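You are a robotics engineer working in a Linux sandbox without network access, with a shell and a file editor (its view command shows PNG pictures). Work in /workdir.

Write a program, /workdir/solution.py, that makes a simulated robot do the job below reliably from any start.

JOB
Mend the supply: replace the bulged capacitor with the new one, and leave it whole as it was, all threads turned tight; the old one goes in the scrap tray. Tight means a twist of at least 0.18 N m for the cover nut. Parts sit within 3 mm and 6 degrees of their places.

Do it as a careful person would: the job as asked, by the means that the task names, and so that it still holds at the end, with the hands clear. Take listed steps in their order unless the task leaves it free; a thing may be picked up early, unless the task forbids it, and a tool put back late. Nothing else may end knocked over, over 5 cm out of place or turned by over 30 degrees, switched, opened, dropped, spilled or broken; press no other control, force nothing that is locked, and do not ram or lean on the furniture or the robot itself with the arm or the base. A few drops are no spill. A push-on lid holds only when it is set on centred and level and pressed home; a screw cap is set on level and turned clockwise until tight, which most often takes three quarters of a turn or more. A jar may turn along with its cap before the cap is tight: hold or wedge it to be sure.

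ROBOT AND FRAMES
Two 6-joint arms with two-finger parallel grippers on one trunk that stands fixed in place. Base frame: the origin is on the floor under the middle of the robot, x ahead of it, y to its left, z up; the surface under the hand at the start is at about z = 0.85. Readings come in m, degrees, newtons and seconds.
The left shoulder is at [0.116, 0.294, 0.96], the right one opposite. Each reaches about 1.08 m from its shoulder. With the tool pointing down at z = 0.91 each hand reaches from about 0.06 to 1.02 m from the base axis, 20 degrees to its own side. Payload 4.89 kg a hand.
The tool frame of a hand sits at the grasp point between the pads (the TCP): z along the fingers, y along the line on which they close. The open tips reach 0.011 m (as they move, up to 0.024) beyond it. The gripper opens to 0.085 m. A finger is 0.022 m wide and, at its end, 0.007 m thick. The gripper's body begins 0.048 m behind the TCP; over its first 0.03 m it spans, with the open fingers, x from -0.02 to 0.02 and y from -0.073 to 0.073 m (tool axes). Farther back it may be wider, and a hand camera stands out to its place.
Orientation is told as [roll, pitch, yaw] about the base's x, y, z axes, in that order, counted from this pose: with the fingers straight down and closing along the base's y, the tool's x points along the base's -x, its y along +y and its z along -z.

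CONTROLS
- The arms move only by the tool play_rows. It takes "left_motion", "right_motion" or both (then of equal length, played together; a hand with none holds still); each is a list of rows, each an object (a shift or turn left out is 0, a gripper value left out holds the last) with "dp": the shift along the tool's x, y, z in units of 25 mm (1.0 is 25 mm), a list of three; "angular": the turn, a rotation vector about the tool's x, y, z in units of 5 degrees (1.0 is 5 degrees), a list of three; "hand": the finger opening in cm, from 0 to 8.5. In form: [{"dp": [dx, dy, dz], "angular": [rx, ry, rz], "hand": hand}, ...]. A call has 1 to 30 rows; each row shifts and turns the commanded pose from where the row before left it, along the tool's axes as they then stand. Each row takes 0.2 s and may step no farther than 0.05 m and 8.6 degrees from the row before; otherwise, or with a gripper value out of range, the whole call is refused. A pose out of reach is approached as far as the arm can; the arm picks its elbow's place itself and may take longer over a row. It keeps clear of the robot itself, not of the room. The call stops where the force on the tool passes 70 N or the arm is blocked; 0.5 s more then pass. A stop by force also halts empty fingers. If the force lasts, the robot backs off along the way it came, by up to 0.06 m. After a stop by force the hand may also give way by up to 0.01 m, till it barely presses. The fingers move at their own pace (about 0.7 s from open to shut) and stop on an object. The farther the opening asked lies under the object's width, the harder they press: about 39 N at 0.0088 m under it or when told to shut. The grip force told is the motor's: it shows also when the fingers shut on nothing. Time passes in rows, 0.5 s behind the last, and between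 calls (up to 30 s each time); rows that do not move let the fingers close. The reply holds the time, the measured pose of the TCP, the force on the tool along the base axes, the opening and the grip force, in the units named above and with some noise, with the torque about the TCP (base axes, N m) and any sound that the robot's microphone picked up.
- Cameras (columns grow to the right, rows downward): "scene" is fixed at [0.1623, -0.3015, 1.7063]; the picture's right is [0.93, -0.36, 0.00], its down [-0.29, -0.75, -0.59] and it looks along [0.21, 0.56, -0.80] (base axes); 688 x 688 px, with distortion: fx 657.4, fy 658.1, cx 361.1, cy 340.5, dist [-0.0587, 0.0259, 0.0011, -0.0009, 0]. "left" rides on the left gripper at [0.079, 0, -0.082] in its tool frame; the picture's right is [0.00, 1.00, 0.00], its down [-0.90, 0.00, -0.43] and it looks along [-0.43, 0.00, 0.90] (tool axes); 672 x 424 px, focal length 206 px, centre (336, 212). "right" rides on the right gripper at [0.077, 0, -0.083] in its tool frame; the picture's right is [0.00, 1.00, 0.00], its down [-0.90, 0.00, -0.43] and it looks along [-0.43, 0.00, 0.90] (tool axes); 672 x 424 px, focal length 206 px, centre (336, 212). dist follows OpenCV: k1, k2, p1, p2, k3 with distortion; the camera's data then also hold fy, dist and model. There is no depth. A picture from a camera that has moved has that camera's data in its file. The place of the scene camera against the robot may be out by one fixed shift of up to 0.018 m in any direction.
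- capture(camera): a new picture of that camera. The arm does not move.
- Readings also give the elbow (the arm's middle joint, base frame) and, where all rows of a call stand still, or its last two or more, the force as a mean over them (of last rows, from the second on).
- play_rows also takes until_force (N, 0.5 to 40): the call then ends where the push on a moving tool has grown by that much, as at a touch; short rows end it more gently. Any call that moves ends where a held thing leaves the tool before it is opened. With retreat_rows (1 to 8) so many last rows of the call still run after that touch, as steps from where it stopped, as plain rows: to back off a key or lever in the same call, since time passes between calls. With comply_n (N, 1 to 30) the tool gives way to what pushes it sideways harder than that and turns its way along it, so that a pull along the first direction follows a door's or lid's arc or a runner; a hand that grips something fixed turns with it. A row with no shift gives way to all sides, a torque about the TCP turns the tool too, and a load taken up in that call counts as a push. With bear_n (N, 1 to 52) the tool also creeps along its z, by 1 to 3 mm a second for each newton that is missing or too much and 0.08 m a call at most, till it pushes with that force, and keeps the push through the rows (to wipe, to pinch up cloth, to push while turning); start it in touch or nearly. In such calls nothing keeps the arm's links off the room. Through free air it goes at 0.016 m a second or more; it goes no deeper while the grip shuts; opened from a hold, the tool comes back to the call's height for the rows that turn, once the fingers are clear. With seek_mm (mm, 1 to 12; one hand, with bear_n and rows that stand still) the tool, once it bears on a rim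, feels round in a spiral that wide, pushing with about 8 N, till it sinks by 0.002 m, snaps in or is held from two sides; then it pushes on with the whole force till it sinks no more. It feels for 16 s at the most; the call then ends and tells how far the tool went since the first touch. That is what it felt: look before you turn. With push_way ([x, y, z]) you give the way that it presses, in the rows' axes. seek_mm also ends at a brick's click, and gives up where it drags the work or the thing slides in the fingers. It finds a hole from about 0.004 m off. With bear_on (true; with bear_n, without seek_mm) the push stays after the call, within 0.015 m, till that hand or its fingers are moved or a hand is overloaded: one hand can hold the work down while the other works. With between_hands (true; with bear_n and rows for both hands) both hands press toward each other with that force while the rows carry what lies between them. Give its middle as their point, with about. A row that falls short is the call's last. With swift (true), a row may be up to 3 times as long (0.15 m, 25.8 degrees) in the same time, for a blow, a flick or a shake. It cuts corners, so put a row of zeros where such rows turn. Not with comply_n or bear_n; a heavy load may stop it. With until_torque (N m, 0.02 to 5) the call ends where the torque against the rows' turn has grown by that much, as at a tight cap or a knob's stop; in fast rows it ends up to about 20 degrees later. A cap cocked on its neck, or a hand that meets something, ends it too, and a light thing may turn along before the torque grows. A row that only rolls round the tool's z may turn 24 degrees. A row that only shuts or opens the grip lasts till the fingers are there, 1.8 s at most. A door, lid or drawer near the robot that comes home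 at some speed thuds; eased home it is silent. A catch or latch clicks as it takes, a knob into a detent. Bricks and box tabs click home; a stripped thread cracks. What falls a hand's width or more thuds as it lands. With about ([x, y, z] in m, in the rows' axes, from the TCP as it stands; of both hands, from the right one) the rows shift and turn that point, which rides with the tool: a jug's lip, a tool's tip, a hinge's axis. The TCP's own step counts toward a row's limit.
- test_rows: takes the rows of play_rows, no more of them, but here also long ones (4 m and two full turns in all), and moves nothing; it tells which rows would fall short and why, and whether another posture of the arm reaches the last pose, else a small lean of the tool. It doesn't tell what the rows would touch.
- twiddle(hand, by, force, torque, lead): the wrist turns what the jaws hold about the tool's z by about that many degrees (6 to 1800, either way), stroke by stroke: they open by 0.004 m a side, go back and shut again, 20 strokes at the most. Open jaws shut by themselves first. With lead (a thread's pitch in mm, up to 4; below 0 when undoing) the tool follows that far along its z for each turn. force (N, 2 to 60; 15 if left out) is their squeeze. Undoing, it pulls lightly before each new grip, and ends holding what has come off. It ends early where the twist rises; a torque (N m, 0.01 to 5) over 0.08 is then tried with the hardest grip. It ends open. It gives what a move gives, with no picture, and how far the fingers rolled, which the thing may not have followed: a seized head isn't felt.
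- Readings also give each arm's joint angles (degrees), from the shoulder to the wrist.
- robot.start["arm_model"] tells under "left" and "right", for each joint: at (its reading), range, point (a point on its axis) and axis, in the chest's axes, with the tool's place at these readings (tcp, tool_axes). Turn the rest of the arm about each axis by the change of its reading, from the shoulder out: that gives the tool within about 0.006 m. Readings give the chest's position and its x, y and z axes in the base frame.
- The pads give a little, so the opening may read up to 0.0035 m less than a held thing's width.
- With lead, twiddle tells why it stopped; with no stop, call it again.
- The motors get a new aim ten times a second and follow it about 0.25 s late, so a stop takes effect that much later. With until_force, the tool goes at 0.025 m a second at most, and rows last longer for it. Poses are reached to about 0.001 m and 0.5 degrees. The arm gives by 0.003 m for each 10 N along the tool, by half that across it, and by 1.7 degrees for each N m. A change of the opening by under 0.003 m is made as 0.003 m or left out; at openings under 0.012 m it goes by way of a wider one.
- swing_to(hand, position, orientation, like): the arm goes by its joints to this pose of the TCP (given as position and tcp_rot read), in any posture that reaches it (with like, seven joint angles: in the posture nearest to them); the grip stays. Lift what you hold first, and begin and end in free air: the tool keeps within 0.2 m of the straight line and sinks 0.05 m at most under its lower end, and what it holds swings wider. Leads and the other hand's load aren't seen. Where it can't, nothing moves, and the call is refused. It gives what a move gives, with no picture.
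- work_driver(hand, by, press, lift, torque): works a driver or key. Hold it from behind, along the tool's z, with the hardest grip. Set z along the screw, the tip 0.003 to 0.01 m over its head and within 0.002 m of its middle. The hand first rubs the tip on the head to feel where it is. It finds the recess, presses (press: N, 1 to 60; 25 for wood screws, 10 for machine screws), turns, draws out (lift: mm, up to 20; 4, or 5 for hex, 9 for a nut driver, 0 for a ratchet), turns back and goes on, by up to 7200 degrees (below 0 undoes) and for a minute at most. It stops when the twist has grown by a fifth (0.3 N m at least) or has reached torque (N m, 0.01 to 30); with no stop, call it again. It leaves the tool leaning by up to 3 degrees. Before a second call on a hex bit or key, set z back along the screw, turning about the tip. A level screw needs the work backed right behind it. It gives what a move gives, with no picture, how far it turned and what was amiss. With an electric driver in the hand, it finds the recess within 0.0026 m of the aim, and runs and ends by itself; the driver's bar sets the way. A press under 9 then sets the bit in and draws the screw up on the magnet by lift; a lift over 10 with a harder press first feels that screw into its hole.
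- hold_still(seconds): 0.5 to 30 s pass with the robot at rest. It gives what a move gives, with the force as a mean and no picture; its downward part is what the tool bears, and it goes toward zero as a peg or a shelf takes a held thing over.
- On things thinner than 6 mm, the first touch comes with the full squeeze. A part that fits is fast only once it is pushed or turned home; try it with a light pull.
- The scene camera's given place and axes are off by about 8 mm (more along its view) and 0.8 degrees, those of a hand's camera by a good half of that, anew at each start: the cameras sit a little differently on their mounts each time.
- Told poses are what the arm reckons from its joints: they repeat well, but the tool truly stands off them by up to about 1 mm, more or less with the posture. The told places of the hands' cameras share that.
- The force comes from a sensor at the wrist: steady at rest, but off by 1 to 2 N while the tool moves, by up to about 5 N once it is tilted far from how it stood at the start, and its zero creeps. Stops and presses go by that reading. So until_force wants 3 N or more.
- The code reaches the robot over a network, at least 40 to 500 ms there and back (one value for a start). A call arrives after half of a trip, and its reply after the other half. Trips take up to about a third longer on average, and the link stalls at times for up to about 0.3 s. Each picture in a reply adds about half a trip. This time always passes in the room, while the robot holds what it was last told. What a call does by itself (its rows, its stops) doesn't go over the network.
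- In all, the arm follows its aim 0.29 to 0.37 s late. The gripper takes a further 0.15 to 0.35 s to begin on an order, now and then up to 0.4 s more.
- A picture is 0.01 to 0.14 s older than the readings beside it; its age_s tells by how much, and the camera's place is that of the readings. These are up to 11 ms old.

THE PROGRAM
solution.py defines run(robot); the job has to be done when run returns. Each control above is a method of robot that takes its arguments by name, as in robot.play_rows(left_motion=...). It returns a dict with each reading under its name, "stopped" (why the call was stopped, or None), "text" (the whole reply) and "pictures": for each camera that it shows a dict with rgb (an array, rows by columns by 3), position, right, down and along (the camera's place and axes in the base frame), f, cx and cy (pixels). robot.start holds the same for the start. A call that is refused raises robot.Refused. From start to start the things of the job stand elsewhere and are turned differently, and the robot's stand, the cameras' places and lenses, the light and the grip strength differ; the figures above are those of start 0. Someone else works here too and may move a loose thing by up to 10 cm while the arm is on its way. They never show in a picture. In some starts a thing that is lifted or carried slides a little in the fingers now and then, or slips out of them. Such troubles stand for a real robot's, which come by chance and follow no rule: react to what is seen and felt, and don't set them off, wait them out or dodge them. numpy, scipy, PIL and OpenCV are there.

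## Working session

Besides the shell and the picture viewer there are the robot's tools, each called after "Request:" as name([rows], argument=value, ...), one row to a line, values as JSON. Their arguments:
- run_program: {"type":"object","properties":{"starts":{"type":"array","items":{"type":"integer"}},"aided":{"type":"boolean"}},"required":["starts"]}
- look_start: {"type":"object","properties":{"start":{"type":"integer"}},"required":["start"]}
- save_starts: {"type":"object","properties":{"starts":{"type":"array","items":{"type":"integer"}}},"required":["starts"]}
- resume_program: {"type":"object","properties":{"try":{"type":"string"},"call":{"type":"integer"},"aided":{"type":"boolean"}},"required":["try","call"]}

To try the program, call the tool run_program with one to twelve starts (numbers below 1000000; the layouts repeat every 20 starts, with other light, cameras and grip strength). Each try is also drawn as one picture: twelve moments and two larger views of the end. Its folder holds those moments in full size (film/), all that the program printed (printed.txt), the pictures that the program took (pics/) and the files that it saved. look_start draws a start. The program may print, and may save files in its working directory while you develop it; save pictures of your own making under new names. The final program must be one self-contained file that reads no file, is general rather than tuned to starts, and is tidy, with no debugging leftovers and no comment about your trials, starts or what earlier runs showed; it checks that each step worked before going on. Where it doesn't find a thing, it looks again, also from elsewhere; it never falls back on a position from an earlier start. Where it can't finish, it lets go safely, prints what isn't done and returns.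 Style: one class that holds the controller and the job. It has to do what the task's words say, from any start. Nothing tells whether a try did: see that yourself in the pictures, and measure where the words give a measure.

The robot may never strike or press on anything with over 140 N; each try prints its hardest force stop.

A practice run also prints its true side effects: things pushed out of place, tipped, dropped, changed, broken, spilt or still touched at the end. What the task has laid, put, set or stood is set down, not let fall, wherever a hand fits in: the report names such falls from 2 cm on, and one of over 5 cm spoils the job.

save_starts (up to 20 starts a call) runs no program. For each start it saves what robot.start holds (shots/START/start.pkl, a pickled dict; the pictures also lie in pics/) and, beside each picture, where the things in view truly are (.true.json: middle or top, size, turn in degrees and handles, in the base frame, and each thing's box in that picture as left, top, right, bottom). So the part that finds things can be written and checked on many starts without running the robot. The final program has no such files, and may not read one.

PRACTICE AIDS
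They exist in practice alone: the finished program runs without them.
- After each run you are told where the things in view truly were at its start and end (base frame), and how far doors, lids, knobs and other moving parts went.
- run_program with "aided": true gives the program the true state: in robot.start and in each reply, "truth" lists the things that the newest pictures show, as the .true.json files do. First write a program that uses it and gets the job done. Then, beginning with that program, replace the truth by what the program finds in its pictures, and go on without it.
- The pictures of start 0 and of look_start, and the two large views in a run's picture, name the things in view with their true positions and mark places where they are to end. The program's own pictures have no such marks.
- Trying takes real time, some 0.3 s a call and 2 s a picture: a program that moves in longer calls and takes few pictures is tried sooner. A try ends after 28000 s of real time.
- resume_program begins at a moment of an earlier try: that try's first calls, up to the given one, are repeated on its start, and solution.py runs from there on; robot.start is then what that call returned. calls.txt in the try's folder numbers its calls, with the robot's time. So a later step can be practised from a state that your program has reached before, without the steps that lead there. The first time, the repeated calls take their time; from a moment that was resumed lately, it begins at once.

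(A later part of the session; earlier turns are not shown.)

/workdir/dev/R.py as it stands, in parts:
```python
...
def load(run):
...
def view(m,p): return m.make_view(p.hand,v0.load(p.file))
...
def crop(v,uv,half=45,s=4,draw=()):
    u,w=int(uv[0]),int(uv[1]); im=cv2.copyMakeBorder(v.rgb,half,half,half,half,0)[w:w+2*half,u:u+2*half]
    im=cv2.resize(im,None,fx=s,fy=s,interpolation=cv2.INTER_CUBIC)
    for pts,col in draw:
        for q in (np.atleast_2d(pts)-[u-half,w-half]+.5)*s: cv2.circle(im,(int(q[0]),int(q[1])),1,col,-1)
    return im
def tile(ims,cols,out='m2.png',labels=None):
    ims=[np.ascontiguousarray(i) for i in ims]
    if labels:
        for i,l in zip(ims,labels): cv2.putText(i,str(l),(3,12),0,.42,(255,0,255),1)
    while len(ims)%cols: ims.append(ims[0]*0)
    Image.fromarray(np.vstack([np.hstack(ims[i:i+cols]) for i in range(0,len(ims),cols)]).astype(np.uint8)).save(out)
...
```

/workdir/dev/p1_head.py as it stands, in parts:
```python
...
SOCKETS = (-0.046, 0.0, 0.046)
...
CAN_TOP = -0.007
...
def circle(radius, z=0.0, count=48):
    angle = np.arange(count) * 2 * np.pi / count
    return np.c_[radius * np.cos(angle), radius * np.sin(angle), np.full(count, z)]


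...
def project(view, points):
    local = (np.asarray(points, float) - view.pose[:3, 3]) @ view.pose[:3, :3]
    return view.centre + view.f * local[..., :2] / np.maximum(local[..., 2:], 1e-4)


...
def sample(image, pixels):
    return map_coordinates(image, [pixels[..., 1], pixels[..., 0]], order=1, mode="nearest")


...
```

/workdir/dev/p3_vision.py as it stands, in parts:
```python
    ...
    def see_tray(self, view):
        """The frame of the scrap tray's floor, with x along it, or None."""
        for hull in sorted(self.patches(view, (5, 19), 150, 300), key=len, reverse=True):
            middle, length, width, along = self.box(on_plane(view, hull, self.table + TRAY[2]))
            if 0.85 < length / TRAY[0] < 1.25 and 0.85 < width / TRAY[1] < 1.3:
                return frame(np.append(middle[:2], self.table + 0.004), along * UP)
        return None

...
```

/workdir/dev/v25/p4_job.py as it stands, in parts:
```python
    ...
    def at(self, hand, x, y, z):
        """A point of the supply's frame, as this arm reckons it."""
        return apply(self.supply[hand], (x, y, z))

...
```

```bash
cd /workdir/dev; cat p4_job.py; cat dbg.py
```

```text
    # Finding the supply

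    def at(self, hand, x, y, z):
        """A point of the supply's frame, as this arm reckons it."""
        return apply(self.supply[hand], (x, y, z))

    def easy_yaw(self, hand, position, yaw):
        """Of the two yaws that close the fingers on the same line, the one that suits the wrist."""
        return min((yaw, yaw + 180), key=lambda option: abs(self.wrist(hand, position, option)))

    def find_supply(self):
        height = self.table + COVER_HEIGHT
        views = [self.make_view(hand, self.robot.start["pictures"][hand]) for hand in ("right", "left")]
        label = self.see_label(views[0], height) or self.see_label(views[1], height)
        self.rest("left")
        for x, y in [(0.35, 0.0), (0.5, 0.0), (0.35, -0.25), (0.5, -0.25), (0.35, 0.2), (0.5, 0.2), (0.65, 0.0)]:
            if label is None:
                label = self.see_label(self.look_down_on("right", np.array([x, y, self.table]), 0.38), height)
        if label is None:
            raise RuntimeError("the supply is not to be seen")
        self.rest("right")
        self.calibrate("left", label.pose[:3, 3])
        self.rest("left")
        self.calibrate("right", label.pose[:3, 3])
        self.table = self.supply["right"][2, 3] - COVER_HEIGHT

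    def calibrate(self, hand, middle):
        """See the label from all round; that gives both its place and how the camera sits on the hand."""
        side, sights = SIDE[hand], []
        stations = [((0.05, 0.10, 0.16), 0, 0), ((0.06, 0.0, 0.07), 0, 0), ((0.04, -0.03, 0.08), 0, -30),
                    ((0.04, 0.03, 0.10), 0, 25), ((0.0, 0.05, 0.08), 90, 0), ((0.0, -0.05, 0.08), -90, 0),
                    ((-0.05, 0.0, 0.09), -170, 0)]
        self.mount[hand] = np.eye(4)
        for offset, yaw, lean in stations:
            self.move(hand, tool_pose(middle + np.multiply(offset, (1, side, 1)), yaw * side, (lean * side, 0, 0)))
            view = self.look(hand)
            label = self.see_label(view, middle[2])
            if label:
                sights.append((view, label))
        if len(sights) < 5:
            raise RuntimeError("the label on the cover is not seen well")
        guess = sights[0][1].pose

        def misses(x):
            corners = apply(guess @ frame(x[6:9], x[9] * UP), rectangle(LABEL))
            for view, _ in sights:
                view.pose = view.told @ frame(x[:3], x[3:6])
            return np.concatenate([(project(view, corners) - label.corners).ravel() for view, label in sights])

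        scale = [0.001] * 3 + [0.5] * 3 + [0.001] * 3 + [0.5]
        fit = least_squares(misses, np.zeros(10), x_scale=scale, loss="soft_l1", f_scale=0.4)
        if np.median(np.abs(fit.fun)) > 0.5:
            raise RuntimeError("the views of the label do not agree")
        self.mount[hand] = frame(fit.x[:3], fit.x[3:6])
        self.supply[hand] = guess @ frame(fit.x[6:9], fit.x[9] * UP)

    def choose_place(self, name, half):
        """Find a free place on the table to the right of the supply."""
        view = self.look_down_on("right", self.at("right", -0.02, -0.27, -COVER_HEIGHT), 0.36,
                                 opening=None if self.held["right"] else 0.085)
        self.places[name] = self.free_spot(view, half)

    def set_down(self, hand, goal, margin=0.012):
        """Carry what a hand holds to a pose, and let go once it rests there."""
        self.travel(hand, raised(goal, 0.035), height=0.12)
        if self.lower(hand, goal, beyond=0.008) > 0.0125:
            raise RuntimeError(f"something is in the way of the {self.held[hand][0]}")
        self.release(hand, margin)
        self.rise(hand, CLEAR)

    # The nuts

    def nut_grip(self, bottom, wrist):
        """The pose that takes a nut standing on this point."""
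        return tool_pose(bottom + (TIP + 0.002) * UP, self.heading("right", bottom) + wrist)

    def nut_bottom(self, name):
        """Where the underside of a nut is while it is on its thread."""
        return self.at("right", 0, STUDS[name], np.clip(self.turns[name] * NUT_PITCH, 0, NUT_START))

    def twist(self, name, angle, rate=24.0, **limits):
        """Turn a nut clockwise by an angle. True if that was stopped."""
        hand, count = "right", max(int(np.ceil(abs(angle) / rate)), 1)
        before = self.state[hand + "_joint angles"][-1]
        stopped = self.play(hand, [{"angular": [0, 0, angle / count / 5]}] * count, **limits)
        self.turns[name] -= np.sign(angle) * abs(self.state[hand + "_joint angles"][-1] - before) / 360
        return stopped

    def regrip(self, name, wrist):
        """Open round a nut, wind the wrist back and take the nut again."""
        hand, bottom = "right", self.nut_bottom(name)
        self.held[hand] = None
        now = self.wrist(hand, bottom, yaw_and_lean(self.aim[hand])[0])
        count = max(int(np.ceil(abs(now - wrist) / 24)), 1)
        self.play(hand, [{"hand": 3.6}] + self.rows_to(hand, self.nut_grip(bottom, now), 0.003)
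                  + [{"angular": [0, 0, (now - wrist) / count / 5]}] * count)
        self.correct(hand)
        if np.linalg.norm((self.aim[hand] - self.nut_grip(bottom, wrist))[:3, 3]) > 0.0006:
            self.press(hand, self.nut_grip(bottom, wrist))
        self.grasp(hand, name, 2 * NUT_RADIUS)

    def grip_on_stud(self, name, wrist):
        """Take hold of the nut on a stud. False if there is none."""
        hand, bottom = "right", self.nut_bottom(name)
        grip = self.nut_grip(bottom, wrist)
        self.travel(hand, raised(grip, 0.035), opening=0.04)
        if not self.is_nut(self.look(hand), frame(bottom + NUT_HEIGHT * UP)):
            return False
        self.reach(hand, grip, name)
        self.grasp(hand, name, 2 * NUT_RADIUS)
        return True

    def unscrew(self, name):
        hand = "right"
        for _ in range(16):
            self.twist(name, -2 * STROKE)
            if self.turns[name] > 5.5:
                before = self.tool(hand)[2, 3]
                self.feel(hand, raised(self.aim[hand], 0.005), 6, step=0.0015)
                if self.tool(hand)[2, 3] > before + 0.0018:
                    self.move(hand, raised(self.aim[hand], 0.01), step=0.002)
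                    return
            self.regrip(name, -STROKE)
        raise RuntimeError(f"the {name} does not come off")

    def take_off_nut(self, name):
        hand = "right"
        if self.held[hand] or name not in self.places:
            self.choose_place(name, (0.05, 0.045))
        if not self.held[hand]:
            if not self.grip_on_stud(name, -STROKE):
                return
            self.unscrew(name)
        self.set_down(hand, self.nut_grip(self.places[name], 60))

    def fetch_nut(self, name):
        """Take a nut up from the table."""
        hand, near = "right", self.places[name]
        top = self.search(hand, near, lambda view: self.see_nut(view, near))
        if top is None:
            raise RuntimeError(f"the {name} is not to be seen")
        self.places[name] = bottom = top[:3, 3] - NUT_HEIGHT * UP
        view = self.look_down_on(hand, bottom, 0.2)
        top = self.fit_nut(view, top)
        if top is None:
            raise RuntimeError(f"the {name} is no longer where it was")
        bottom = top[:3, 3] - NUT_HEIGHT * UP
        options = [frame(bottom + 0.008 * UP, yaw * UP) for yaw in (0, 30, -30, 60, -60, 90)]
        yaw = bearing(max(options, key=lambda option: min(
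            *self.gaps(view, option, NUT_RADIUS), 0.02) - self.crowding(option).max())[:3, 0])
        grip = tool_pose(bottom + (TIP + 0.002) * UP, yaw)
        self.move(hand, raised(grip, 0.035), opening=0.04)
        for _ in range(4):
            self.reach(hand, grip, name)
            top = self.see_bore(self.look(hand), top)
            if top is None:
                break
            self.note("nut offset", (top - self.tool(hand))[:2, 3] * 1000)
            if np.linalg.norm((top - self.tool(hand))[:2, 3]) < 0.001:
                self.grasp(hand, name, 2 * NUT_RADIUS)
                return
            grip[:2, 3] = top[:2, 3]
            self.move(hand, raised(grip, 0.006))
        raise RuntimeError(f"the {name} is no longer where it was")

    def is_pinned(self, hand):
        """Whether what a hand holds is kept from going sideways, as on a stud."""
        start = raised(self.aim[hand], 0.001)
        self.press(hand, start)
        pinned = all(self.feel(hand, start @ frame((0, side, 0)), step=0.0007) for side in (0.0045, -0.0045))
        self.press(hand, start)
        return pinned

    def set_on_stud(self, name):
        hand = "right"
        goal = self.nut_grip(self.at(hand, 0, STUDS[name], NUT_START), STROKE)
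        self.travel(hand, raised(goal, 0.025), height=0.12)
        self.look(hand)
        for shift in spiral(0.002):
            option = goal @ frame(shift)
            self.move(hand, raised(option, self.aim[hand][2, 3] - goal[2, 3] - 0.002))
            high = self.lower(hand, option)
            self.note("nut high", high, shift)
            if high < 0.0018 or self.is_pinned(hand):
                self.lower(hand, option)
                self.press(hand, raised(self.aim[hand], -0.0008))
                self.turns[name] = NUT_START / NUT_PITCH
                return
            self.move(hand, raised(self.aim[hand], 0.005))
        raise RuntimeError(f"the {name} does not go onto its stud")

    def tighten(self, name):
        """Run a nut down until it is seated, and then turn it slowly from a fresh grip until it is tight."""
        seated = False
        for _ in range(24):
            if seated and self.twist(name, 60, rate=3, until_torque=TIGHT):
                self.note("tight", self.turns[name], self.state["right_moment"][2])
                return
            seated = not seated and self.twist(name, 2 * STROKE, until_torque=0.12)
            self.regrip(name, STROKE)
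        raise RuntimeError(f"the {name} does not get tight")

    def put_on_nut(self, name):
        hand = "right"
        if self.held[hand] or not self.grip_on_stud(name, STROKE):
            if not self.held[hand]:
                self.fetch_nut(name)
            self.set_on_stud(name)
        self.tighten(name)
        self.release(hand)
        self.rise(hand, CLEAR)

    # The cover

    def cover_in_view(self, view, guess):
        label = self.see_label(view, guess[2, 3])
        if label is None:
            raise RuntimeError("the cover is not where it should be")
        return self.fit_label(view, label, guess, [0.003, 0.003, 0.003, 3, 0.3, 2])

    def grip_cover(self, pose):
        """Take the cover by its middle, the same way round each time. Gives its pose as seen from there."""
        hand = "right"
        if self.cover_way is None:
            along = bearing(pose[:3, 1])
            self.cover_way = self.easy_yaw(hand, pose[:3, 3], along) - along
        grip = tool_pose(pose[:3, 3] + 0.001 * UP, bearing(pose[:3, 1]) + self.cover_way)
        self.travel(hand, raised(grip, 0.035), opening=0.068)
        self.reach(hand, grip, "cover")
        seen = self.cover_in_view(self.look(hand), pose)
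        if np.linalg.norm(apply(seen, (0, 0.04, 0)) - apply(pose, (0, 0.04, 0))) > 0.007:
            raise RuntimeError("the cover is no longer where it was")
        self.grasp(hand, "cover", COVER[0])
        return seen

    def take_off_cover(self):
        hand = "right"
        if self.held[hand] or self.cover_home is None:
            self.choose_place("cover", (0.07, 0.125))
        if self.cover_home is None:
            self.cover_home = self.grip_cover(self.supply[hand])
            self.move(hand, raised(self.aim[hand], 0.02), step=0.005)
        if self.held[hand]:
            yaw = bearing(self.supply[hand][:3, 1]) + self.cover_way
            self.set_down(hand, tool_pose(self.places["cover"] + (COVER[2] + 0.001) * UP, yaw), 0.02)

    def put_on_cover(self):
        hand = "right"
        if not self.held[hand]:
            label = self.search(hand, self.places["cover"], lambda view: self.see_label(view, self.table + COVER[2]))
            if label is None:
                raise RuntimeError("the cover is not to be seen")
            self.places["cover"] = label.pose[:3, 3] - COVER[2] * UP
            self.grip_cover(label.pose)
        in_hand = frame(0.001 * UP, (180, 0, 0)) @ frame(turn=(90 - self.cover_way) * UP)
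        self.travel(hand, raised(self.cover_home @ np.linalg.inv(in_hand), 0.025), height=0.12)
        for shift in spiral(0.0017):
            view = self.look(hand)
            in_hand = np.linalg.inv(view.tool) @ self.cover_in_view(view, view.tool @ in_hand)
            goal = self.cover_home @ frame(shift) @ np.linalg.inv(in_hand)
            self.move(hand, raised(goal, 0.02))
            high = self.lower(hand, goal)
            self.note("cover high", high, shift, show6(in_hand @ frame(turn=(180, 0, 0))))
            if high < 0.0025:
                break
            self.move(hand, raised(goal, 0.025))
        else:
            raise RuntimeError("the cover does not go onto its studs")
        self.release(hand, 0.02)
        self.rise(hand, CLEAR)

    # The capacitors

    def find_socket(self):
        """Tell the bulged capacitor from the sound ones by its stained top."""
        hand = "left"
        self.rest("right")
        view = self.look_down_on(hand, self.at(hand, 0, 0, CAN_TOP), 0.16)
        top = np.r_[circle(0.003, count=12), circle(0.006, count=24), circle(0.009, count=36)]
        brown = [np.mean(sample(view.yellow / (view.grey + 20), project(view, self.at(hand, 0, y, CAN_TOP) + top)))
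                 for y in SOCKETS]
        self.note("brown", brown)
        self.seat = self.supply[hand] @ frame((0, SOCKETS[int(np.argmax(brown))], CAN_TOP))

    def find_tray(self):
        hand = "left"
        tray = self.search(hand, self.places.get("tray", self.at(hand, 0, 0.22, -COVER_HEIGHT)), self.see_tray)
        if tray is None:
            raise RuntimeError("the scrap tray is not to be seen")
        self.places["tray"] = tray[:3, 3] - (0.02, 0, 0)
        return tray

    def scrap_old(self):
        hand = "left"
        if not self.held[hand]:
            self.find_tray()
            middle = self.seat[:3, 3]
            grip = tool_pose(middle - 0.001 * UP, self.easy_yaw(hand, middle, bearing(self.supply[hand][:3, 1])))
            self.travel(hand, raised(grip, 0.04), opening=0.042)
            self.reach(hand, grip, "old capacitor")
            self.grasp(hand, "old capacitor", 2 * CAN_RADIUS)
            self.move(hand, raised(grip, 0.03), step=0.002)
        tray = self.find_tray()
        middle = tray[:3, 3] + (CAN_LENGTH + PIN_LENGTH - 0.001) * UP
        self.set_down(hand, tool_pose(middle, self.easy_yaw(hand, middle, bearing(tray[:3, 0]))))
        self.look_down_on(hand, self.places["tray"], 0.23)

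    def read_polarity(self):
        """Turn the seat's frame toward the white bar beside the empty socket."""
        hand = "left"
        view = self.look_down_on(hand, self.seat[:3, 3] - CAN_LENGTH * UP, 0.16)
        bar = np.array([(0.0115, y, -CAN_LENGTH) for y in np.linspace(-0.009, 0.009, 10)])
        self.seat = max((self.seat @ frame(turn=turn * UP) for turn in (0, 90, 180, 270)),
                        key=lambda seat: np.median(sample(view.grey, project(view, apply(seat, bar)))))
        self.rest(hand)

    @staticmethod
    def end_blue(view, middle, along):
        """How blue the end face of a lying capacitor is: the one with the pins is blue, the top is not."""
        end = frame(middle, along * UP) @ frame((CAN_LENGTH / 2, 0, 0), (0, 90, 0))
        face = apply(end, np.r_[circle(0.004, count=12), circle(0.0075, count=24)])
        return np.median(sample(view.blue / (view.grey + 20), project(view, face)))

    def locate_new(self):
        """The lying capacitor's frame, with x toward its pins, and a picture of it from above."""
        hand, name = "right", "new capacitor"
        near = self.places.get(name, self.at(hand, 0, -0.15, -COVER_HEIGHT))
        found = self.search(hand, near, lambda view: self.see_lying(view, near))
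        if found is None:
            raise RuntimeError("the new capacitor is not to be seen")
        middle, along = found
        self.places[name] = middle
        yaw = self.easy_yaw(hand, middle, along + 90)
        view = self.look_down_on(hand, middle, 0.2, yaw)
        found = self.see_lying(view, middle)
        if found is None or np.linalg.norm(found[0] - middle) > 0.02:
            raise RuntimeError("the new capacitor is no longer where it was")
        middle, along = found
        ends = [(self.look_down_on(hand, middle + 0.12 * toward(way), 0.2, yaw), way) for way in (along, along + 180)]
        side, along = max(ends, key=lambda end: self.end_blue(end[0], middle, end[1]))
        self.note("blue", [self.end_blue(end[0], middle, end[1]) for end in ends])
        pose = frame(middle, along * UP)
        blue, points = self.blue_points(side, middle, 0.04)
        local = apply(np.linalg.inv(pose), points[blue])
        across = local[(np.abs(local[:, 0] - CAN_LENGTH / 2) < 0.008) & (np.abs(local[:, 1]) < 0.02), 1]
        if len(across) < 50:
            raise RuntimeError("the new capacitor is no longer where it was")
        self.note("across", across.min(), across.max())
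        return pose @ frame((0, (across.min() + across.max()) / 2, 0)), view

    def pick_new(self):
        """Take the lying capacitor by its pin end."""
        hand = "right"
        for _ in range(3):
            can, view = self.locate_new()
            origin = can @ frame((CAN_LENGTH / 2 - CAN_GRIP, 0, 0))
            gaps = self.gaps(view, origin, CAN_RADIUS)
            away = can[:3, 1] * np.sign(gaps[0] - gaps[1])
            self.note("gaps", gaps, can[:3, 3], bearing(can[:3, 0]))
            if min(gaps) >= 0.009 or max(gaps) < 0.022 or (can[:3, 3] + 0.02 * away)[0] < self.edge + 0.015:
                break
            self.roll_aside(can[:3, 3], away)
        lean = np.clip(-np.diff(self.crowding(origin))[0] / 0.0015, -20, 20)
        room = np.clip((gaps - 0.008) / 2, 0.0015, 0.01 if abs(lean) < 3 else 0.003)
        dip = (CAN_RADIUS + room.max() + FINGER) * np.sin(np.radians(abs(lean)))
        self.can_depth = CAN_RADIUS - max(0.003, 0.0015 + dip)
        self.note("lean", lean, self.can_depth)
        position = apply(origin @ frame(turn=(lean, 0, 0)), (0, (room[0] - room[1]) / 2, TIP - self.can_depth))
        wrist = np.clip(self.wrist(hand, position, bearing(-can[:3, 0])), -172, 172)
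        grip = tool_pose(position, self.heading(hand, position) + wrist, lean * can[:3, 0])
        self.move(hand, raised(grip @ frame(-0.04 * UP), 0.07), opening=2 * CAN_RADIUS + room.sum())
        self.move(hand, grip @ frame(-0.04 * UP))
        blue = self.end_blue(self.look(hand), can[:3, 3], bearing(can[:3, 0]))
        self.note("hover blue", blue)
        if blue < 0.1:
            raise RuntimeError("the new capacitor is no longer where it was")
        if self.feel(hand, grip, step=0.002):
            self.note("blocked", self.tool(hand)[2, 3] - grip[2, 3])
            if self.tool(hand)[2, 3] > grip[2, 3] + 0.005:
                raise RuntimeError("something is in the way of the new capacitor")
            self.move(hand, raised(self.aim[hand], 0.001))
        self.grasp(hand, "new capacitor", 2 * CAN_RADIUS)

    def roll_aside(self, middle, away):
        """Roll the lying capacitor under the shut fingertips, to make room for a finger."""
        hand = "right"
        start = tool_pose(middle - 0.006 * away + (CAN_RADIUS + TIP) * UP, self.easy_yaw(hand, middle, bearing(away)))
        self.travel(hand, raised(start, 0.03), opening=0)
        if abs(self.lower(hand, start)) < 0.003:
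            pressed = raised(self.tool(hand), -0.001)
            self.press(hand, pressed)
            self.press(hand, frame(0.026 * away) @ pressed)
        self.move(hand, raised(self.aim[hand], 0.01), step=0.002)

    def lay_down_new(self):
        self.choose_place("new capacitor", (0.055, 0.045))
        self.set_down("right", tool_pose(self.places["new capacitor"] + (TIP + 0.003) * UP, 0))

    def meeting_place(self):
        return self.at("right", 0.0, -0.24, 0.08 - COVER_HEIGHT)

    def hand_over(self):
        """Pass the capacitor to the left hand, which takes it by its top."""
        place = self.meeting_place()
        self.rise("right", 0.12)
        self.move("right", tool_pose(place + 0.04 * UP, 90))
        self.move("right", tool_pose(place, 90, (45, 0, 0)))
        can = self.tool("right") @ frame((CAN_GRIP - CAN_LENGTH, 0, TIP - self.can_depth), (0, -90, 0))
        grip = tool_pose(apply(can, TOP_GRIP * UP), 0, (-45, 0, 0))
        self.move("left", grip @ frame(-0.15 * UP), opening=0.05)
        self.move("left", grip @ frame(-0.045 * UP))
        seen = self.fit_new(self.look("left"), can, [0.002, 0.002, 0.002, 2, 2, 0.01], 0.012)
        if seen is None:
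            raise RuntimeError("the new capacitor is not seen in the right hand")
        self.note("in right", show6(np.linalg.inv(can) @ seen))
        stripe = np.linalg.inv(grip) @ seen
        wrist = self.wrist("left", self.seat[:3, 3], yaw_and_lean(self.seat @ np.linalg.inv(stripe))[0])
        grip = tool_pose(apply(seen, TOP_GRIP * UP), np.clip(wrist, -160, 160) - wrist, (-45, 0, 0))
        self.reach("left", grip, "new capacitor")
        self.look("left")
        self.grasp("left", "new capacitor", 2 * CAN_RADIUS)
        self.release("right", 0.02)
        self.move("right", self.aim["right"] @ frame(-0.07 * UP))
        self.rest("right")

    def held_new(self):
        """The frame of the capacitor's top in the left tool's frame."""
        view = self.look("left")
        guess = view.tool @ frame(TOP_GRIP * UP, (180, 0, 0))
        can = self.fit_new(view, guess, [0.002, 0.0005, 0.002, 0.3, 2, 0.01], 0.008)
        if can is None:
            raise RuntimeError("the new capacitor is not seen in the left hand")
        self.note("held", show6(np.linalg.inv(guess) @ can))
        return np.linalg.inv(view.tool) @ can

    def has_slid(self, in_hand):
        view = self.look("left")
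        guess = view.tool @ in_hand
        can, (hits,) = self.fit_part(view, [(view.red, circle(DISC_RADIUS))], guess, IN_PLANE, (3, 2, 2))
        self.note("slid", hits, (can - guess)[:3, 3] * 1000)
        return hits < 0.5 or np.linalg.norm((can - guess)[:3, 3]) > 0.0008

    def plug_in_new(self):
        """Bring the capacitor's pins so far into the socket that it holds against a light pull."""
        hand = "left"
        if self.held[hand]:
            self.travel(hand, tool_pose(self.meeting_place() + 0.05 * UP, 0, (-45, 0, 0)), height=0.15)
        else:
            self.rest(hand)
            if self.held["right"]:
                self.lay_down_new()
            self.pick_new()
            self.hand_over()
        in_hand = self.held_new()
        goal = raised(self.seat @ np.linalg.inv(in_hand), PIN_LENGTH)
        self.travel(hand, raised(goal, 0.012), height=0.15)
        if self.has_slid(in_hand):
            raise RuntimeError("the new capacitor has slid in the fingers")
        self.lower(hand, goal, beyond=0.009)
        self.play(hand, [{}] * 3, bear_n=12, seek_mm=4)
        self.play(hand, [{}] * 8, bear_n=24, comply_n=2)
        self.ease(hand)
        self.note("deep", self.tool(hand)[2, 3] - goal[2, 3])
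        if not self.feel(hand, raised(self.aim[hand], 0.005), 3, step=0.0005):
            raise RuntimeError("the new capacitor has not gone into its socket")
        self.look(hand)
        self.release(hand, 0.008)
        self.rise(hand, CLEAR)

    def press_home_new(self):
        """Press on the capacitor's top with shut fingers until it stands as low as the others."""
        hand, top = "left", self.seat[:3, 3]
        goal = tool_pose(top + TIP * UP, self.easy_yaw(hand, top, bearing(self.seat[:3, 0])))
        self.travel(hand, raised(goal, 0.03), opening=0)
        self.lower(hand, goal)
        for force in (33, 50):
            self.play(hand, [{}] * 8, bear_n=force, comply_n=3)
            high = self.tool(hand)[2, 3] - goal[2, 3]
            self.note("pressed", high)
            if abs(high) < (0.001 if force < 50 else 0.002):
                break
        else:
            raise RuntimeError("the new capacitor does not go home")
        self.ease(hand)
        self.rise(hand, CLEAR)
        self.look_down_on(hand, top, 0.16, opening=0.085)
        self.rest(hand)

    # The whole job

    def note(self, *things):
        pass

    def attempt(self, step, *arguments):
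        """Do a step, and begin it anew when something goes wrong. True once it is done."""
        for _ in range(6):
            try:
                step(*arguments)
                return True
            except (RuntimeError, self.robot.Refused) as trouble:
                print(f"Trouble: {trouble}")
                self.note("TROUBLE", trouble)
            for hand in SIDE:
                try:
                    self.back_off(hand)
                except (RuntimeError, self.robot.Refused) as trouble:
                    print(f"Trouble: {trouble}")
        return False

    def run(self):
        steps = [("find the supply", self.find_supply),
                 ("take off the right nut", self.take_off_nut, "right nut"),
                 ("take off the left nut", self.take_off_nut, "left nut"),
                 ("take off the cover", self.take_off_cover),
                 ("find the bulged capacitor", self.find_socket),
                 ("scrap the old capacitor", self.scrap_old),
                 ("read the socket's polarity", self.read_polarity),
                 ("plug in the new capacitor", self.plug_in_new),
                 ("press it home", self.press_home_new),
                 ("put on the cover", self.put_on_cover),
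                 ("tighten the left nut", self.put_on_nut, "left nut"),
                 ("tighten the right nut", self.put_on_nut, "right nut")]
        for index, (name, *step) in enumerate(steps):
            self.note("STEP", name)
            if not self.attempt(*step):
                print("Not done: " + ", ".join(later[0] for later in steps[index:]))
                return
        self.look_down_on("right", self.at("right", 0, 0, 0), 0.2)
        self.rest("right")
        print("Done.")


def run(robot):
    Mender(robot).run()


# ---- development logging ----
import pickle, traceback, sys, time
np.set_printoptions(precision=4, suppress=True, linewidth=220)
class Spy:
    def __init__(s, robot):
        s.r = robot; s.start = robot.start; s.Refused = robot.Refused; s.n = 0; s.log = open("log.txt", "w"); s.rec = []; s.m = None
    def where(s):
        return ">".join(f.name for f in traceback.extract_stack()[:-2] if f.name not in ("run", "<module>", "<lambda>", "call", "play", "main", "wrapper", "_bootstrap") and "solution" in f.filename)
    def __getattr__(s, name):
        def call(**k):
            o = getattr(s.r, name)(**k); s.n += 1
            h = k.get("camera") or ("left" if "left_motion" in k else "right")
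            if name == "capture":
                s.log.write(f"{s.n} PIC {h} {s.where()}\n")
            else:
                x = {a: b for a, b in k.items() if "motion" not in a}
                s.log.write(f"{s.n} t{o['time_s']:.0f} {h[0]} {s.where()} {x} p{o[h+'_position']} r{o[h+'_tcp_rot']} F{o[h+'_force']} M{o[h+'_moment']} w{o[h+'_grip_width']} g{o[h+'_gripper_force']} j7 {o[h+'_joint angles'][6]} {'STOP '+str(o['stopped'])[:60] if o['stopped'] else ''} {o.get('heard') or ''}\n")
            s.log.flush()
            s.rec.append(dict(n=s.n, name=name, hand=h, where=s.where(), o={a: b for a, b in o.items() if a not in ("pictures",)}))
            return o
        return call
def run(robot):
    spy = Spy(robot); m = Mender(spy); spy.m = m
    def note(*a):
        spy.log.write("NOTE " + " ".join(str(np.round(x, 4)) if isinstance(x, (float, list, np.ndarray)) else str(x) for x in a) + "\n")
    m.note = note
    try:
        m.run()
    except Exception:
        traceback.print_exc(file=sys.stdout)
    keep = {k: v for k, v in m.__dict__.items() if k not in ("robot", "state", "note")}
    pickle.dump(dict(rec=spy.rec, m=keep, truth=robot.start.get("truth")), open("rec.pkl", "wb"))
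    spy.log.close()
def show6(T):
    y = bearing(T[:3, 0]); T = T @ frame(turn=-y * UP)
    return np.round(np.r_[T[:3,3]*1e3, Rotation.from_matrix(T[:3,:3]).as_rotvec(degrees=True)[:2], y], 2)
```

```bash
cd /workdir/dev; cat R.py; cat lg.py tr.py ed.py
```

```text
import glob, json, time, pickle, sys, os, re
os.chdir('/workdir/dev')
exec(''.join(open(f).read() for f in ('p1_head.py','p2_motion.py','p3_vision.py','p4_job.py')))
import v0
from PIL import Image
np.set_printoptions(precision=2,suppress=True,linewidth=200)
def load(run):
    d=pickle.load(open(f'../runs/{run}/rec.pkl','rb')); s=int(run.split('start')[1])
    st=pickle.load(open(f'../shots/{s%20}/start.pkl','rb'))
    m=Mender(SimpleNamespace(start=st)); m.__dict__.update(d['m']); m.truth0=d['truth']; m.rec=d['rec']
    fs=[f for f in sorted(glob.glob(f'../runs/{run}/pics/*.png'),key=lambda f:int(os.path.basename(f).split('_')[0])) if not os.path.basename(f).startswith('000')]
    caps=[r for r in d['rec'] if r['name']=='capture']
    assert len(fs)==len(caps),(len(fs),len(caps))
    P=[SimpleNamespace(n=r['n'],where=r['where'],hand=r['hand'],file=f,truth=r['o'].get('truth')) for r,f in zip(caps,fs)]
    return m,P
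def view(m,p): return m.make_view(p.hand,v0.load(p.file))
def toolat(m,n,h):
    r=[r for r in m.rec if r['n']<=n and r['name']!='capture'][-1]; m.state.update(r['o']); return m.tool(h)
def crop(v,uv,half=45,s=4,draw=()):
    u,w=int(uv[0]),int(uv[1]); im=cv2.copyMakeBorder(v.rgb,half,half,half,half,0)[w:w+2*half,u:u+2*half]
    im=cv2.resize(im,None,fx=s,fy=s,interpolation=cv2.INTER_CUBIC)
    for pts,col in draw:
        for q in (np.atleast_2d(pts)-[u-half,w-half]+.5)*s: cv2.circle(im,(int(q[0]),int(q[1])),1,col,-1)
    return im
def tile(ims,cols,out='m2.png',labels=None):
    ims=[np.ascontiguousarray(i) for i in ims]
    if labels:
        for i,l in zip(ims,labels): cv2.putText(i,str(l),(3,12),0,.42,(255,0,255),1)
    while len(ims)%cols: ims.append(ims[0]*0)
    Image.fromarray(np.vstack([np.hstack(ims[i:i+cols]) for i in range(0,len(ims),cols)]).astype(np.uint8)).save(out)
def show6(T): return np.r_[T[:3,3]*1e3,Rotation.from_matrix(T[:3,:3]).as_rotvec(degrees=True)]
import sys,re
f=sys.argv[1]; a=int(sys.argv[2]); b=int(sys.argv[3]); pat=sys.argv[4] if len(sys.argv)>4 else ''
last=0
for l in open(f'/workdir/runs/{f}/log.txt'):
    m=re.match(r'(\d+) ',l)
    if m: last=int(m.group(1))
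    if not a<=last<=b or not re.search(pat,l): continue
    l=re.sub(r'p\[(.*?)\]',lambda m:'p '+' '.join('%.1f'%(float(x)*1000) for x in m.group(1).split(',')),l)
    l=re.sub(r' \S*>(\w+>\w+) ',r' \1 ',l); l=re.sub(r" t\d+ "," ",l).replace('{} ','').replace(',','').replace("{'until_",'{').replace("': ",'=')
    l=re.sub(r'stopped in row (\d+) \(\w+ hand\): ',r'\1 ',l); l=re.sub(r' g[\d.]+ j7 \S+','',l).replace('the force on the tool changed','')
    print(l.rstrip())
import sys,subprocess,re
for run in sys.argv[2:]:
    L=subprocess.run(['python3','lg.py',run,'0','9999'],capture_output=True,text=True).stdout.split('\n')
    seen=set()
    for i,l in enumerate(L):
        if 'TROUBLE' in l and l not in seen:
            seen.add(l); print('==',run); print('\n'.join(x[:170] for x in L[i-int(sys.argv[1]):i+1]))
def sub(f,a,b,cnt=1):
    s=open(f).read(); assert a in s,(f,a); open(f,'w').write(s.replace(a,b) if cnt==0 else s.replace(a,b,cnt))
def between(f,a,b,new):
    s=open(f).read(); i=s.index(a); j=s.index(b,i); open(f,'w').write(s[:i]+new+s[j:])
```

View /workdir/start0/pics/000_scene.png

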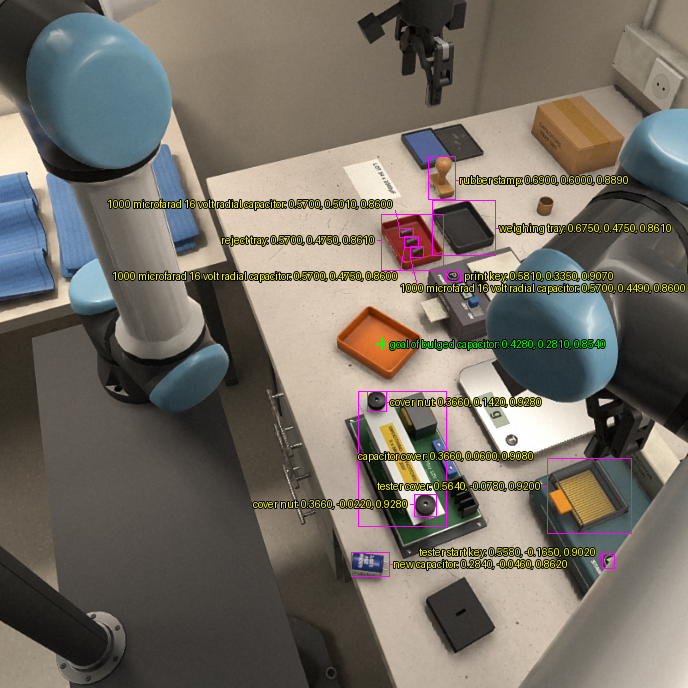

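```bash
cd /workdir; ls runs | tail -20; ls runs/025_start30; cat runs/025_start30/printed.txt | head -30; cat shots/12/pics/000_right.true.json | head -80; sed -n '/def see_lying/,/def see_tray/p' dev/v25/p3_vision.py
```

```text
023_start25
023_start26
023_start40
023_start51
024_start25
024_start26
024_start28
024_start29
024_start30
024_start40
025_start32
025_start33
025_start35
025_start36
025_start37
025_start38
025_start39
025_start41
025_start42
025_start43
{"time_s": 0.0, "things": [{"name": "capacitor cover", "centre": [0.416, -0.04, 0.908], "size": [0.194, 0.044, 0.024], "yaw": -90.0, "tilt": 0, "foot_top_z": [0.896, 0.92], "box": [407, 88, 550, 123]}, {"name": "smoothing capacitor", "centre": [0.416, 0.006, 0.89], "size": [0.025, 0.025, 0.047], "yaw": -90.0, "tilt": 0, "foot_top_z": [0.866, 0.913]}, {"name": "new capacitor", "centre": [0.515, -0.045, 0.862], "size": [0.025, 0.025, 0.047], "yaw": 94.0, "tilt": 90, "foot_top_z": [0.85, 0.875], "box": [425, 159, 453, 173]}, {"name": "smoothing capacitor", "centre": [0.416, -0.086, 0.89], "size": [0.025, 0.025, 0.047], "yaw": -90.0, "tilt": 0, "foot_top_z": [0.866, 0.913]}, {"name": "cover nut", "centre": [0.416, 0.042, 0.928], "size": [0.026, 0.026, 0.016], "yaw": -90.0, "tilt": 0, "foot_top_z": [0.92, 0.936], "box": [527, 95, 554, 117]}, {"name": "cover nut", "centre": [0.416, -0.122, 0.928], "size": [0.026, 0.026, 0.016], "yaw": -90.0, "tilt": 0, "foot_top_z": [0.92, 0.936], "box": [412, 95, 434, 116]}, {"name": "bulged capacitor", "centre": [0.416, -0.04, 0.89], "size": [0.025, 0.025, 0.047], "yaw": -90.0, "tilt": 0, "foot_top_z": [0.866, 0.913]}, {"name": "scrap tray", "top": [0.434, 0.211, 0.854], "size": [0.1, 0.08], "yaw": -99.0}, {"name": "tester cover", "centre": [0.614, -0.178, 0.92], "handles": [[0.578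, -0.178, 0.923]], "moves": "turns", "axis": [0.0, 1.0, 0.0], "pivot": [0.663, -0.178, 0.904], "now": -0.0, "shut_open": [0.0, 100.0], "box": [348, 206, 394, 249]}, {"name": "tester start key", "centre": [0.608, -0.265, 0.902], "handles": [[0.608, -0.265, 0.903]], "moves": "slides", "axis": [0.0, 0.0, -1.0], "now": -0.0, "shut_open": [0.0, 0.002], "box": [318, 213, 330, 224]}, {"name": "tester switch", "centre": [0.605, -0.313, 0.908], "handles": [[0.605, -0.313, 0.91]], "moves": "slides", "axis": [0.0, -1.0, 0.0], "now": 0.0, "shut_open": [0.0, 0.014], "box": [294, 214, 302, 224]}, {"name": "tester dial", "centre": [0.668, -0.275, 0.909], "handles": [[0.668, -0.275, 0.913]], "moves": "turns", "axis": [0.0, 0.0, -1.0], "pivot": [0.668, -0.275, 0.9], "now": 0.0, "shut_open": [0.0, 120.0], "box": [312, 239, 327, 255]}, {"name": "capacitor tester", "centre": [0.66, -0.24, 0.9], "size": [0.22, 0.17, 0.1], "yaw": -90.0, "tilt": 0, "foot_top_z": [0.85, 0.95], "box": [279, 195, 395, 290]}, {"name": "print key", "centre": [0.631, 0.235, 0.907], "handles": [[0.631, 0.235, 0.908]], "moves": "slides", "axis": [0.0, 0.0, -1.0], "now": -0.0, "shut_open": [0.0, 0.002], "box": [573, 226, 587, 236]}, {"name": "small foam holder", "centre": [0.372, -0.255, 0.86], "size": [0.07, 0.056, 0.02], "yaw": -66.0, "tilt": 0, "foot_top_z": [0.85, 0.87], "box": [300, 44, 355, 104]}, {"name": "printer switch", "centre": [0.633, 0.167, 0.913], "handles": [[0.633, 0.167, 0.915]], "moves": "slides", "axis": [0.0, -1.0, 0.0], "now": 0.0, "shut_open": [0.0, 0.014], "box": [541, 229, 556, 238]}]}    def see_lying(self, view, around):
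        """The middle and the bearing of the new capacitor that lies on the table, or None."""
        blue, points = self.blue_points(view, around, 0.35)
        disc = cv2.getStructuringElement(cv2.MORPH_ELLIPSE, (19, 19))
        count, names = cv2.connectedComponents(cv2.morphologyEx(blue.astype(np.uint8), cv2.MORPH_CLOSE, disc))
        found = []
        for name in range(1, count):
            blob = (names == name) & blue
            if blob.sum() > 120:
                middle, length, width, along = self.box(points[blob])
                if 0.031 < length < 0.065 and 0.006 < width < 0.04:
                    found.append((middle - 0.002 * UP, along))
        return min(found, default=None, key=lambda thing: np.linalg.norm(thing[0][:2] - around[:2]))

    def see_tray(self, view):ls: cannot access 'runs/025_start30': No such file or directory
cat: runs/025_start30/printed.txt: No such file or directory
```

```bash
cd /workdir/dev; sed -n '/def blue_points/,/def see_lying/p;/def crowding/,/^$/p' v25/p3_vision.py; cat t7.py | head -60; ls ../runs/024_start30; grep -n "PIC\|TROUBLE\|STEP" ../runs/024_start30/log.txt | tail -50
```

```text
    def blue_points(self, view, around, half):
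        """A map of what is blue at the height of a lying capacitor, but for the terminals, and its points."""
        level = np.append(around[:2], self.table + CAN_RADIUS + 0.002)
        colours, seen, points = self.plan(view, frame(level), half, 0.001)
        blue = (colours[..., 2] - colours[..., :2].max(2)) / (colours.mean(2) + 20) > 0.25
        block = apply(self.supply["right"],
                      TERMINALS_AT + np.r_[rectangle(TERMINALS), rectangle(TERMINALS, -TERMINALS[2])])
        hidden = cv2.fillConvexPoly(np.zeros(view.grey.shape, np.uint8),
                                    cv2.convexHull(project(view, block).round().astype(np.int32)), 1)
        return blue & seen & (sample(hidden, project(view, points)) == 0), points

    def see_lying(self, view, around):
    def crowding(self, origin):
        """How far tall things reach into the gripper's span, along and against the y of a frame."""
        local = apply(np.linalg.inv(origin), self.tall)
        beside = local[np.abs(local[:, 0]) < 0.03, 1]
        return np.array([KNUCKLE - min(np.abs(beside[beside * sign > 0]), default=KNUCKLE) for sign in (1, -1)]).clip(0)

from R import *
for run in [f'019_start{s}' for s in (20,21,22,27,31,34)]+['018_start8','018_start12']:
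    m,P=load(run); out=[]
    for p in P:
        if p.hand=='left' and ('held_new' in p.where):
            v=view(m,p)
            for pr in (1,2,4):
                c=m.fit_new(v,v.tool@frame(TOP_GRIP*UP,(180,0,0)),[0.002, 0.0005, 0.002, 0.3, pr, 0.01],.008)
                c=np.linalg.inv(v.tool)@c
                out.append((apply(c,[0,0,-.047])*1e3).round(1).tolist()+[round(bearing(c[:3,0]),1)])
            break
    print(run,out)
calls.txt
film
film.png
log.txt
pics
printed.txt
rec.pkl
solution.py
329:295 PIC right attempt>put_on_nut>grip_on_stud>look
331:297 PIC right attempt>put_on_nut>fetch_nut>search>look_down_on>look
333:299 PIC right attempt>put_on_nut>fetch_nut>search>look_down_on>look
335:301 PIC right attempt>put_on_nut>fetch_nut>search>look_down_on>look
337:303 PIC right attempt>put_on_nut>fetch_nut>search>look_down_on>look
339:305 PIC right attempt>put_on_nut>fetch_nut>search>look_down_on>look
341:NOTE TROUBLE the right hand did not get to where it was sent
343:308 PIC right attempt>put_on_nut>grip_on_stud>look
345:310 PIC right attempt>put_on_nut>fetch_nut>search>look_down_on>look
347:312 PIC right attempt>put_on_nut>fetch_nut>search>look_down_on>look
349:314 PIC right attempt>put_on_nut>fetch_nut>search>look_down_on>look
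351:316 PIC right attempt>put_on_nut>fetch_nut>search>look_down_on>look
353:318 PIC right attempt>put_on_nut>fetch_nut>search>look_down_on>look
355:320 PIC right attempt>put_on_nut>fetch_nut>search>look_down_on>look
357:322 PIC right attempt>put_on_nut>fetch_nut>search>look_down_on>look
358:NOTE TROUBLE the right nut is not to be seen
360:324 PIC right attempt>put_on_nut>grip_on_stud>look
362:326 PIC right attempt>put_on_nut>fetch_nut>search>look_down_on>look
364:328 PIC right attempt>put_on_nut>fetch_nut>search>look_down_on>look
366:330 PIC right attempt>put_on_nut>fetch_nut>search>look_down_on>look
368:332 PIC right attempt>put_on_nut>fetch_nut>search>look_down_on>look
370:334 PIC right attempt>put_on_nut>fetch_nut>search>look_down_on>look
372:336 PIC right attempt>put_on_nut>fetch_nut>search>look_down_on>look
374:338 PIC right attempt>put_on_nut>fetch_nut>search>look_down_on>look
375:NOTE TROUBLE the right nut is not to be seen
377:340 PIC right attempt>put_on_nut>grip_on_stud>look
379:342 PIC right attempt>put_on_nut>fetch_nut>search>look_down_on>look
381:344 PIC right attempt>put_on_nut>fetch_nut>search>look_down_on>look
383:346 PIC right attempt>put_on_nut>fetch_nut>search>look_down_on>look
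385:348 PIC right attempt>put_on_nut>fetch_nut>search>look_down_on>look
387:350 PIC right attempt>put_on_nut>fetch_nut>search>look_down_on>look
389:352 PIC right attempt>put_on_nut>fetch_nut>search>look_down_on>look
391:354 PIC right attempt>put_on_nut>fetch_nut>search>look_down_on>look
392:NOTE TROUBLE the right nut is not to be seen
394:356 PIC right attempt>put_on_nut>grip_on_stud>look
396:358 PIC right attempt>put_on_nut>fetch_nut>search>look_down_on>look
398:360 PIC right attempt>put_on_nut>fetch_nut>search>look_down_on>look
400:362 PIC right attempt>put_on_nut>fetch_nut>search>look_down_on>look
402:364 PIC right attempt>put_on_nut>fetch_nut>search>look_down_on>look
404:366 PIC right attempt>put_on_nut>fetch_nut>search>look_down_on>look
406:368 PIC right attempt>put_on_nut>fetch_nut>search>look_down_on>look
408:370 PIC right attempt>put_on_nut>fetch_nut>search>look_down_on>look
409:NOTE TROUBLE the right nut is not to be seen
411:372 PIC right attempt>put_on_nut>grip_on_stud>look
413:374 PIC right attempt>put_on_nut>fetch_nut>search>look_down_on>look
415:376 PIC right attempt>put_on_nut>fetch_nut>search>look_down_on>look
417:378 PIC right attempt>put_on_nut>fetch_nut>search>look_down_on>look
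419:380 PIC right attempt>put_on_nut>fetch_nut>search>look_down_on>look
421:382 PIC right attempt>put_on_nut>fetch_nut>search>look_down_on>look
423:NOTE TROUBLE the right hand did not get to where it was sent
```

```bash
cd /workdir/dev; grep -h "NOTE brown" ../runs/02[45]*/log.txt | head -20; cat > t8.py <<'E'
from R import *
ims=[];lab=[]
for run in ['025_start33','025_start35','025_start36','025_start38','025_start41','025_start43']:
    m,P=load(run)
    for key in ('find_socket','read_polarity'):
        p=[p for p in P if key in p.where][0]; v=view(m,p)
        top = np.r_[circle(0.003, count=12), circle(0.006, count=24), circle(0.009, count=36)]
        r,g,b=v.rgb.astype(np.float32).transpose(2,0,1)
        print(run,key,[[round(float(np.mean(sample(im/(v.grey+20),project(v,m.at('left',0,y,CAN_TOP)+top)))),2) for y in SOCKETS] for im in (v.yellow,r-g,r-b)])
        ims.append(crop(v,project(v,m.at('left',0,0,CAN_TOP)),80,2))
    p=[p for p in P if 'scrap_old>look_down_on' in p.where][-1]; v=view(m,p); t=m.see_tray(v)
    ims.append(crop(v,project(v,t[:3,3]),80,2))
tile(ims,6)
E
python3 t8.py
```

```text
NOTE brown [0.0666 0.2356 0.06  ]
NOTE brown [0.0462 0.1966 0.0247]
NOTE brown [0.1144 0.27   0.1037]
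NOTE brown [0.0545 0.2176 0.0406]
NOTE brown [0.0722 0.2328 0.0677]
NOTE brown [0.1064 0.2707 0.0851]
NOTE brown [0.0278 0.1905 0.0299]
NOTE brown [0.1321 0.2845 0.1258]
NOTE brown [0.0624 0.2245 0.0551]
NOTE brown [0.0865 0.2564 0.0885]
NOTE brown [0.0191 0.1812 0.0143]
NOTE brown [0.1211 0.2833 0.1166]
NOTE brown [0.0344 0.1998 0.022 ]
NOTE brown [0.1023 0.2637 0.112 ]
NOTE brown [0.0908 0.2515 0.0796]
NOTE brown [0.001  0.1731 0.001 ]
025_start33 find_socket [[0.13, 0.28, 0.13], [0.08, 0.19, 0.08], [0.17, 0.38, 0.16]]
025_start33 read_polarity [[0.13, 0.19, 0.12], [0.08, 0.17, 0.07], [0.17, 0.27, 0.16]]
025_start35 find_socket [[0.06, 0.22, 0.06], [0.04, 0.15, 0.04], [0.08, 0.3, 0.07]]
025_start35 read_polarity [[0.06, 0.13, 0.05], [0.04, 0.13, 0.04], [0.08, 0.19, 0.07]]
025_start36 find_socket [[0.09, 0.26, 0.09], [0.03, 0.15, 0.04], [0.1, 0.33, 0.11]]
025_start36 read_polarity [[0.09, 0.16, 0.09], [0.04, 0.13, 0.03], [0.1, 0.22, 0.1]]
025_start38 find_socket [[0.12, 0.28, 0.12], [0.05, 0.17, 0.05], [0.15, 0.37, 0.14]]
025_start38 read_polarity [[0.13, 0.17, 0.12], [0.05, 0.13, 0.05], [0.15, 0.24, 0.14]]
025_start41 find_socket [[0.1, 0.26, 0.11], [0.05, 0.16, 0.05], [0.13, 0.34, 0.14]]
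025_start41 read_polarity [[0.11, 0.17, 0.11], [0.05, 0.14, 0.06], [0.13, 0.24, 0.14]]
025_start43 find_socket [[0.0, 0.17, 0.0], [-0.04, 0.07, -0.04], [-0.02, 0.21, -0.02]]
025_start43 read_polarity [[0.0, 0.07, 0.0], [-0.04, 0.05, -0.04], [-0.02, 0.09, -0.02]]
```

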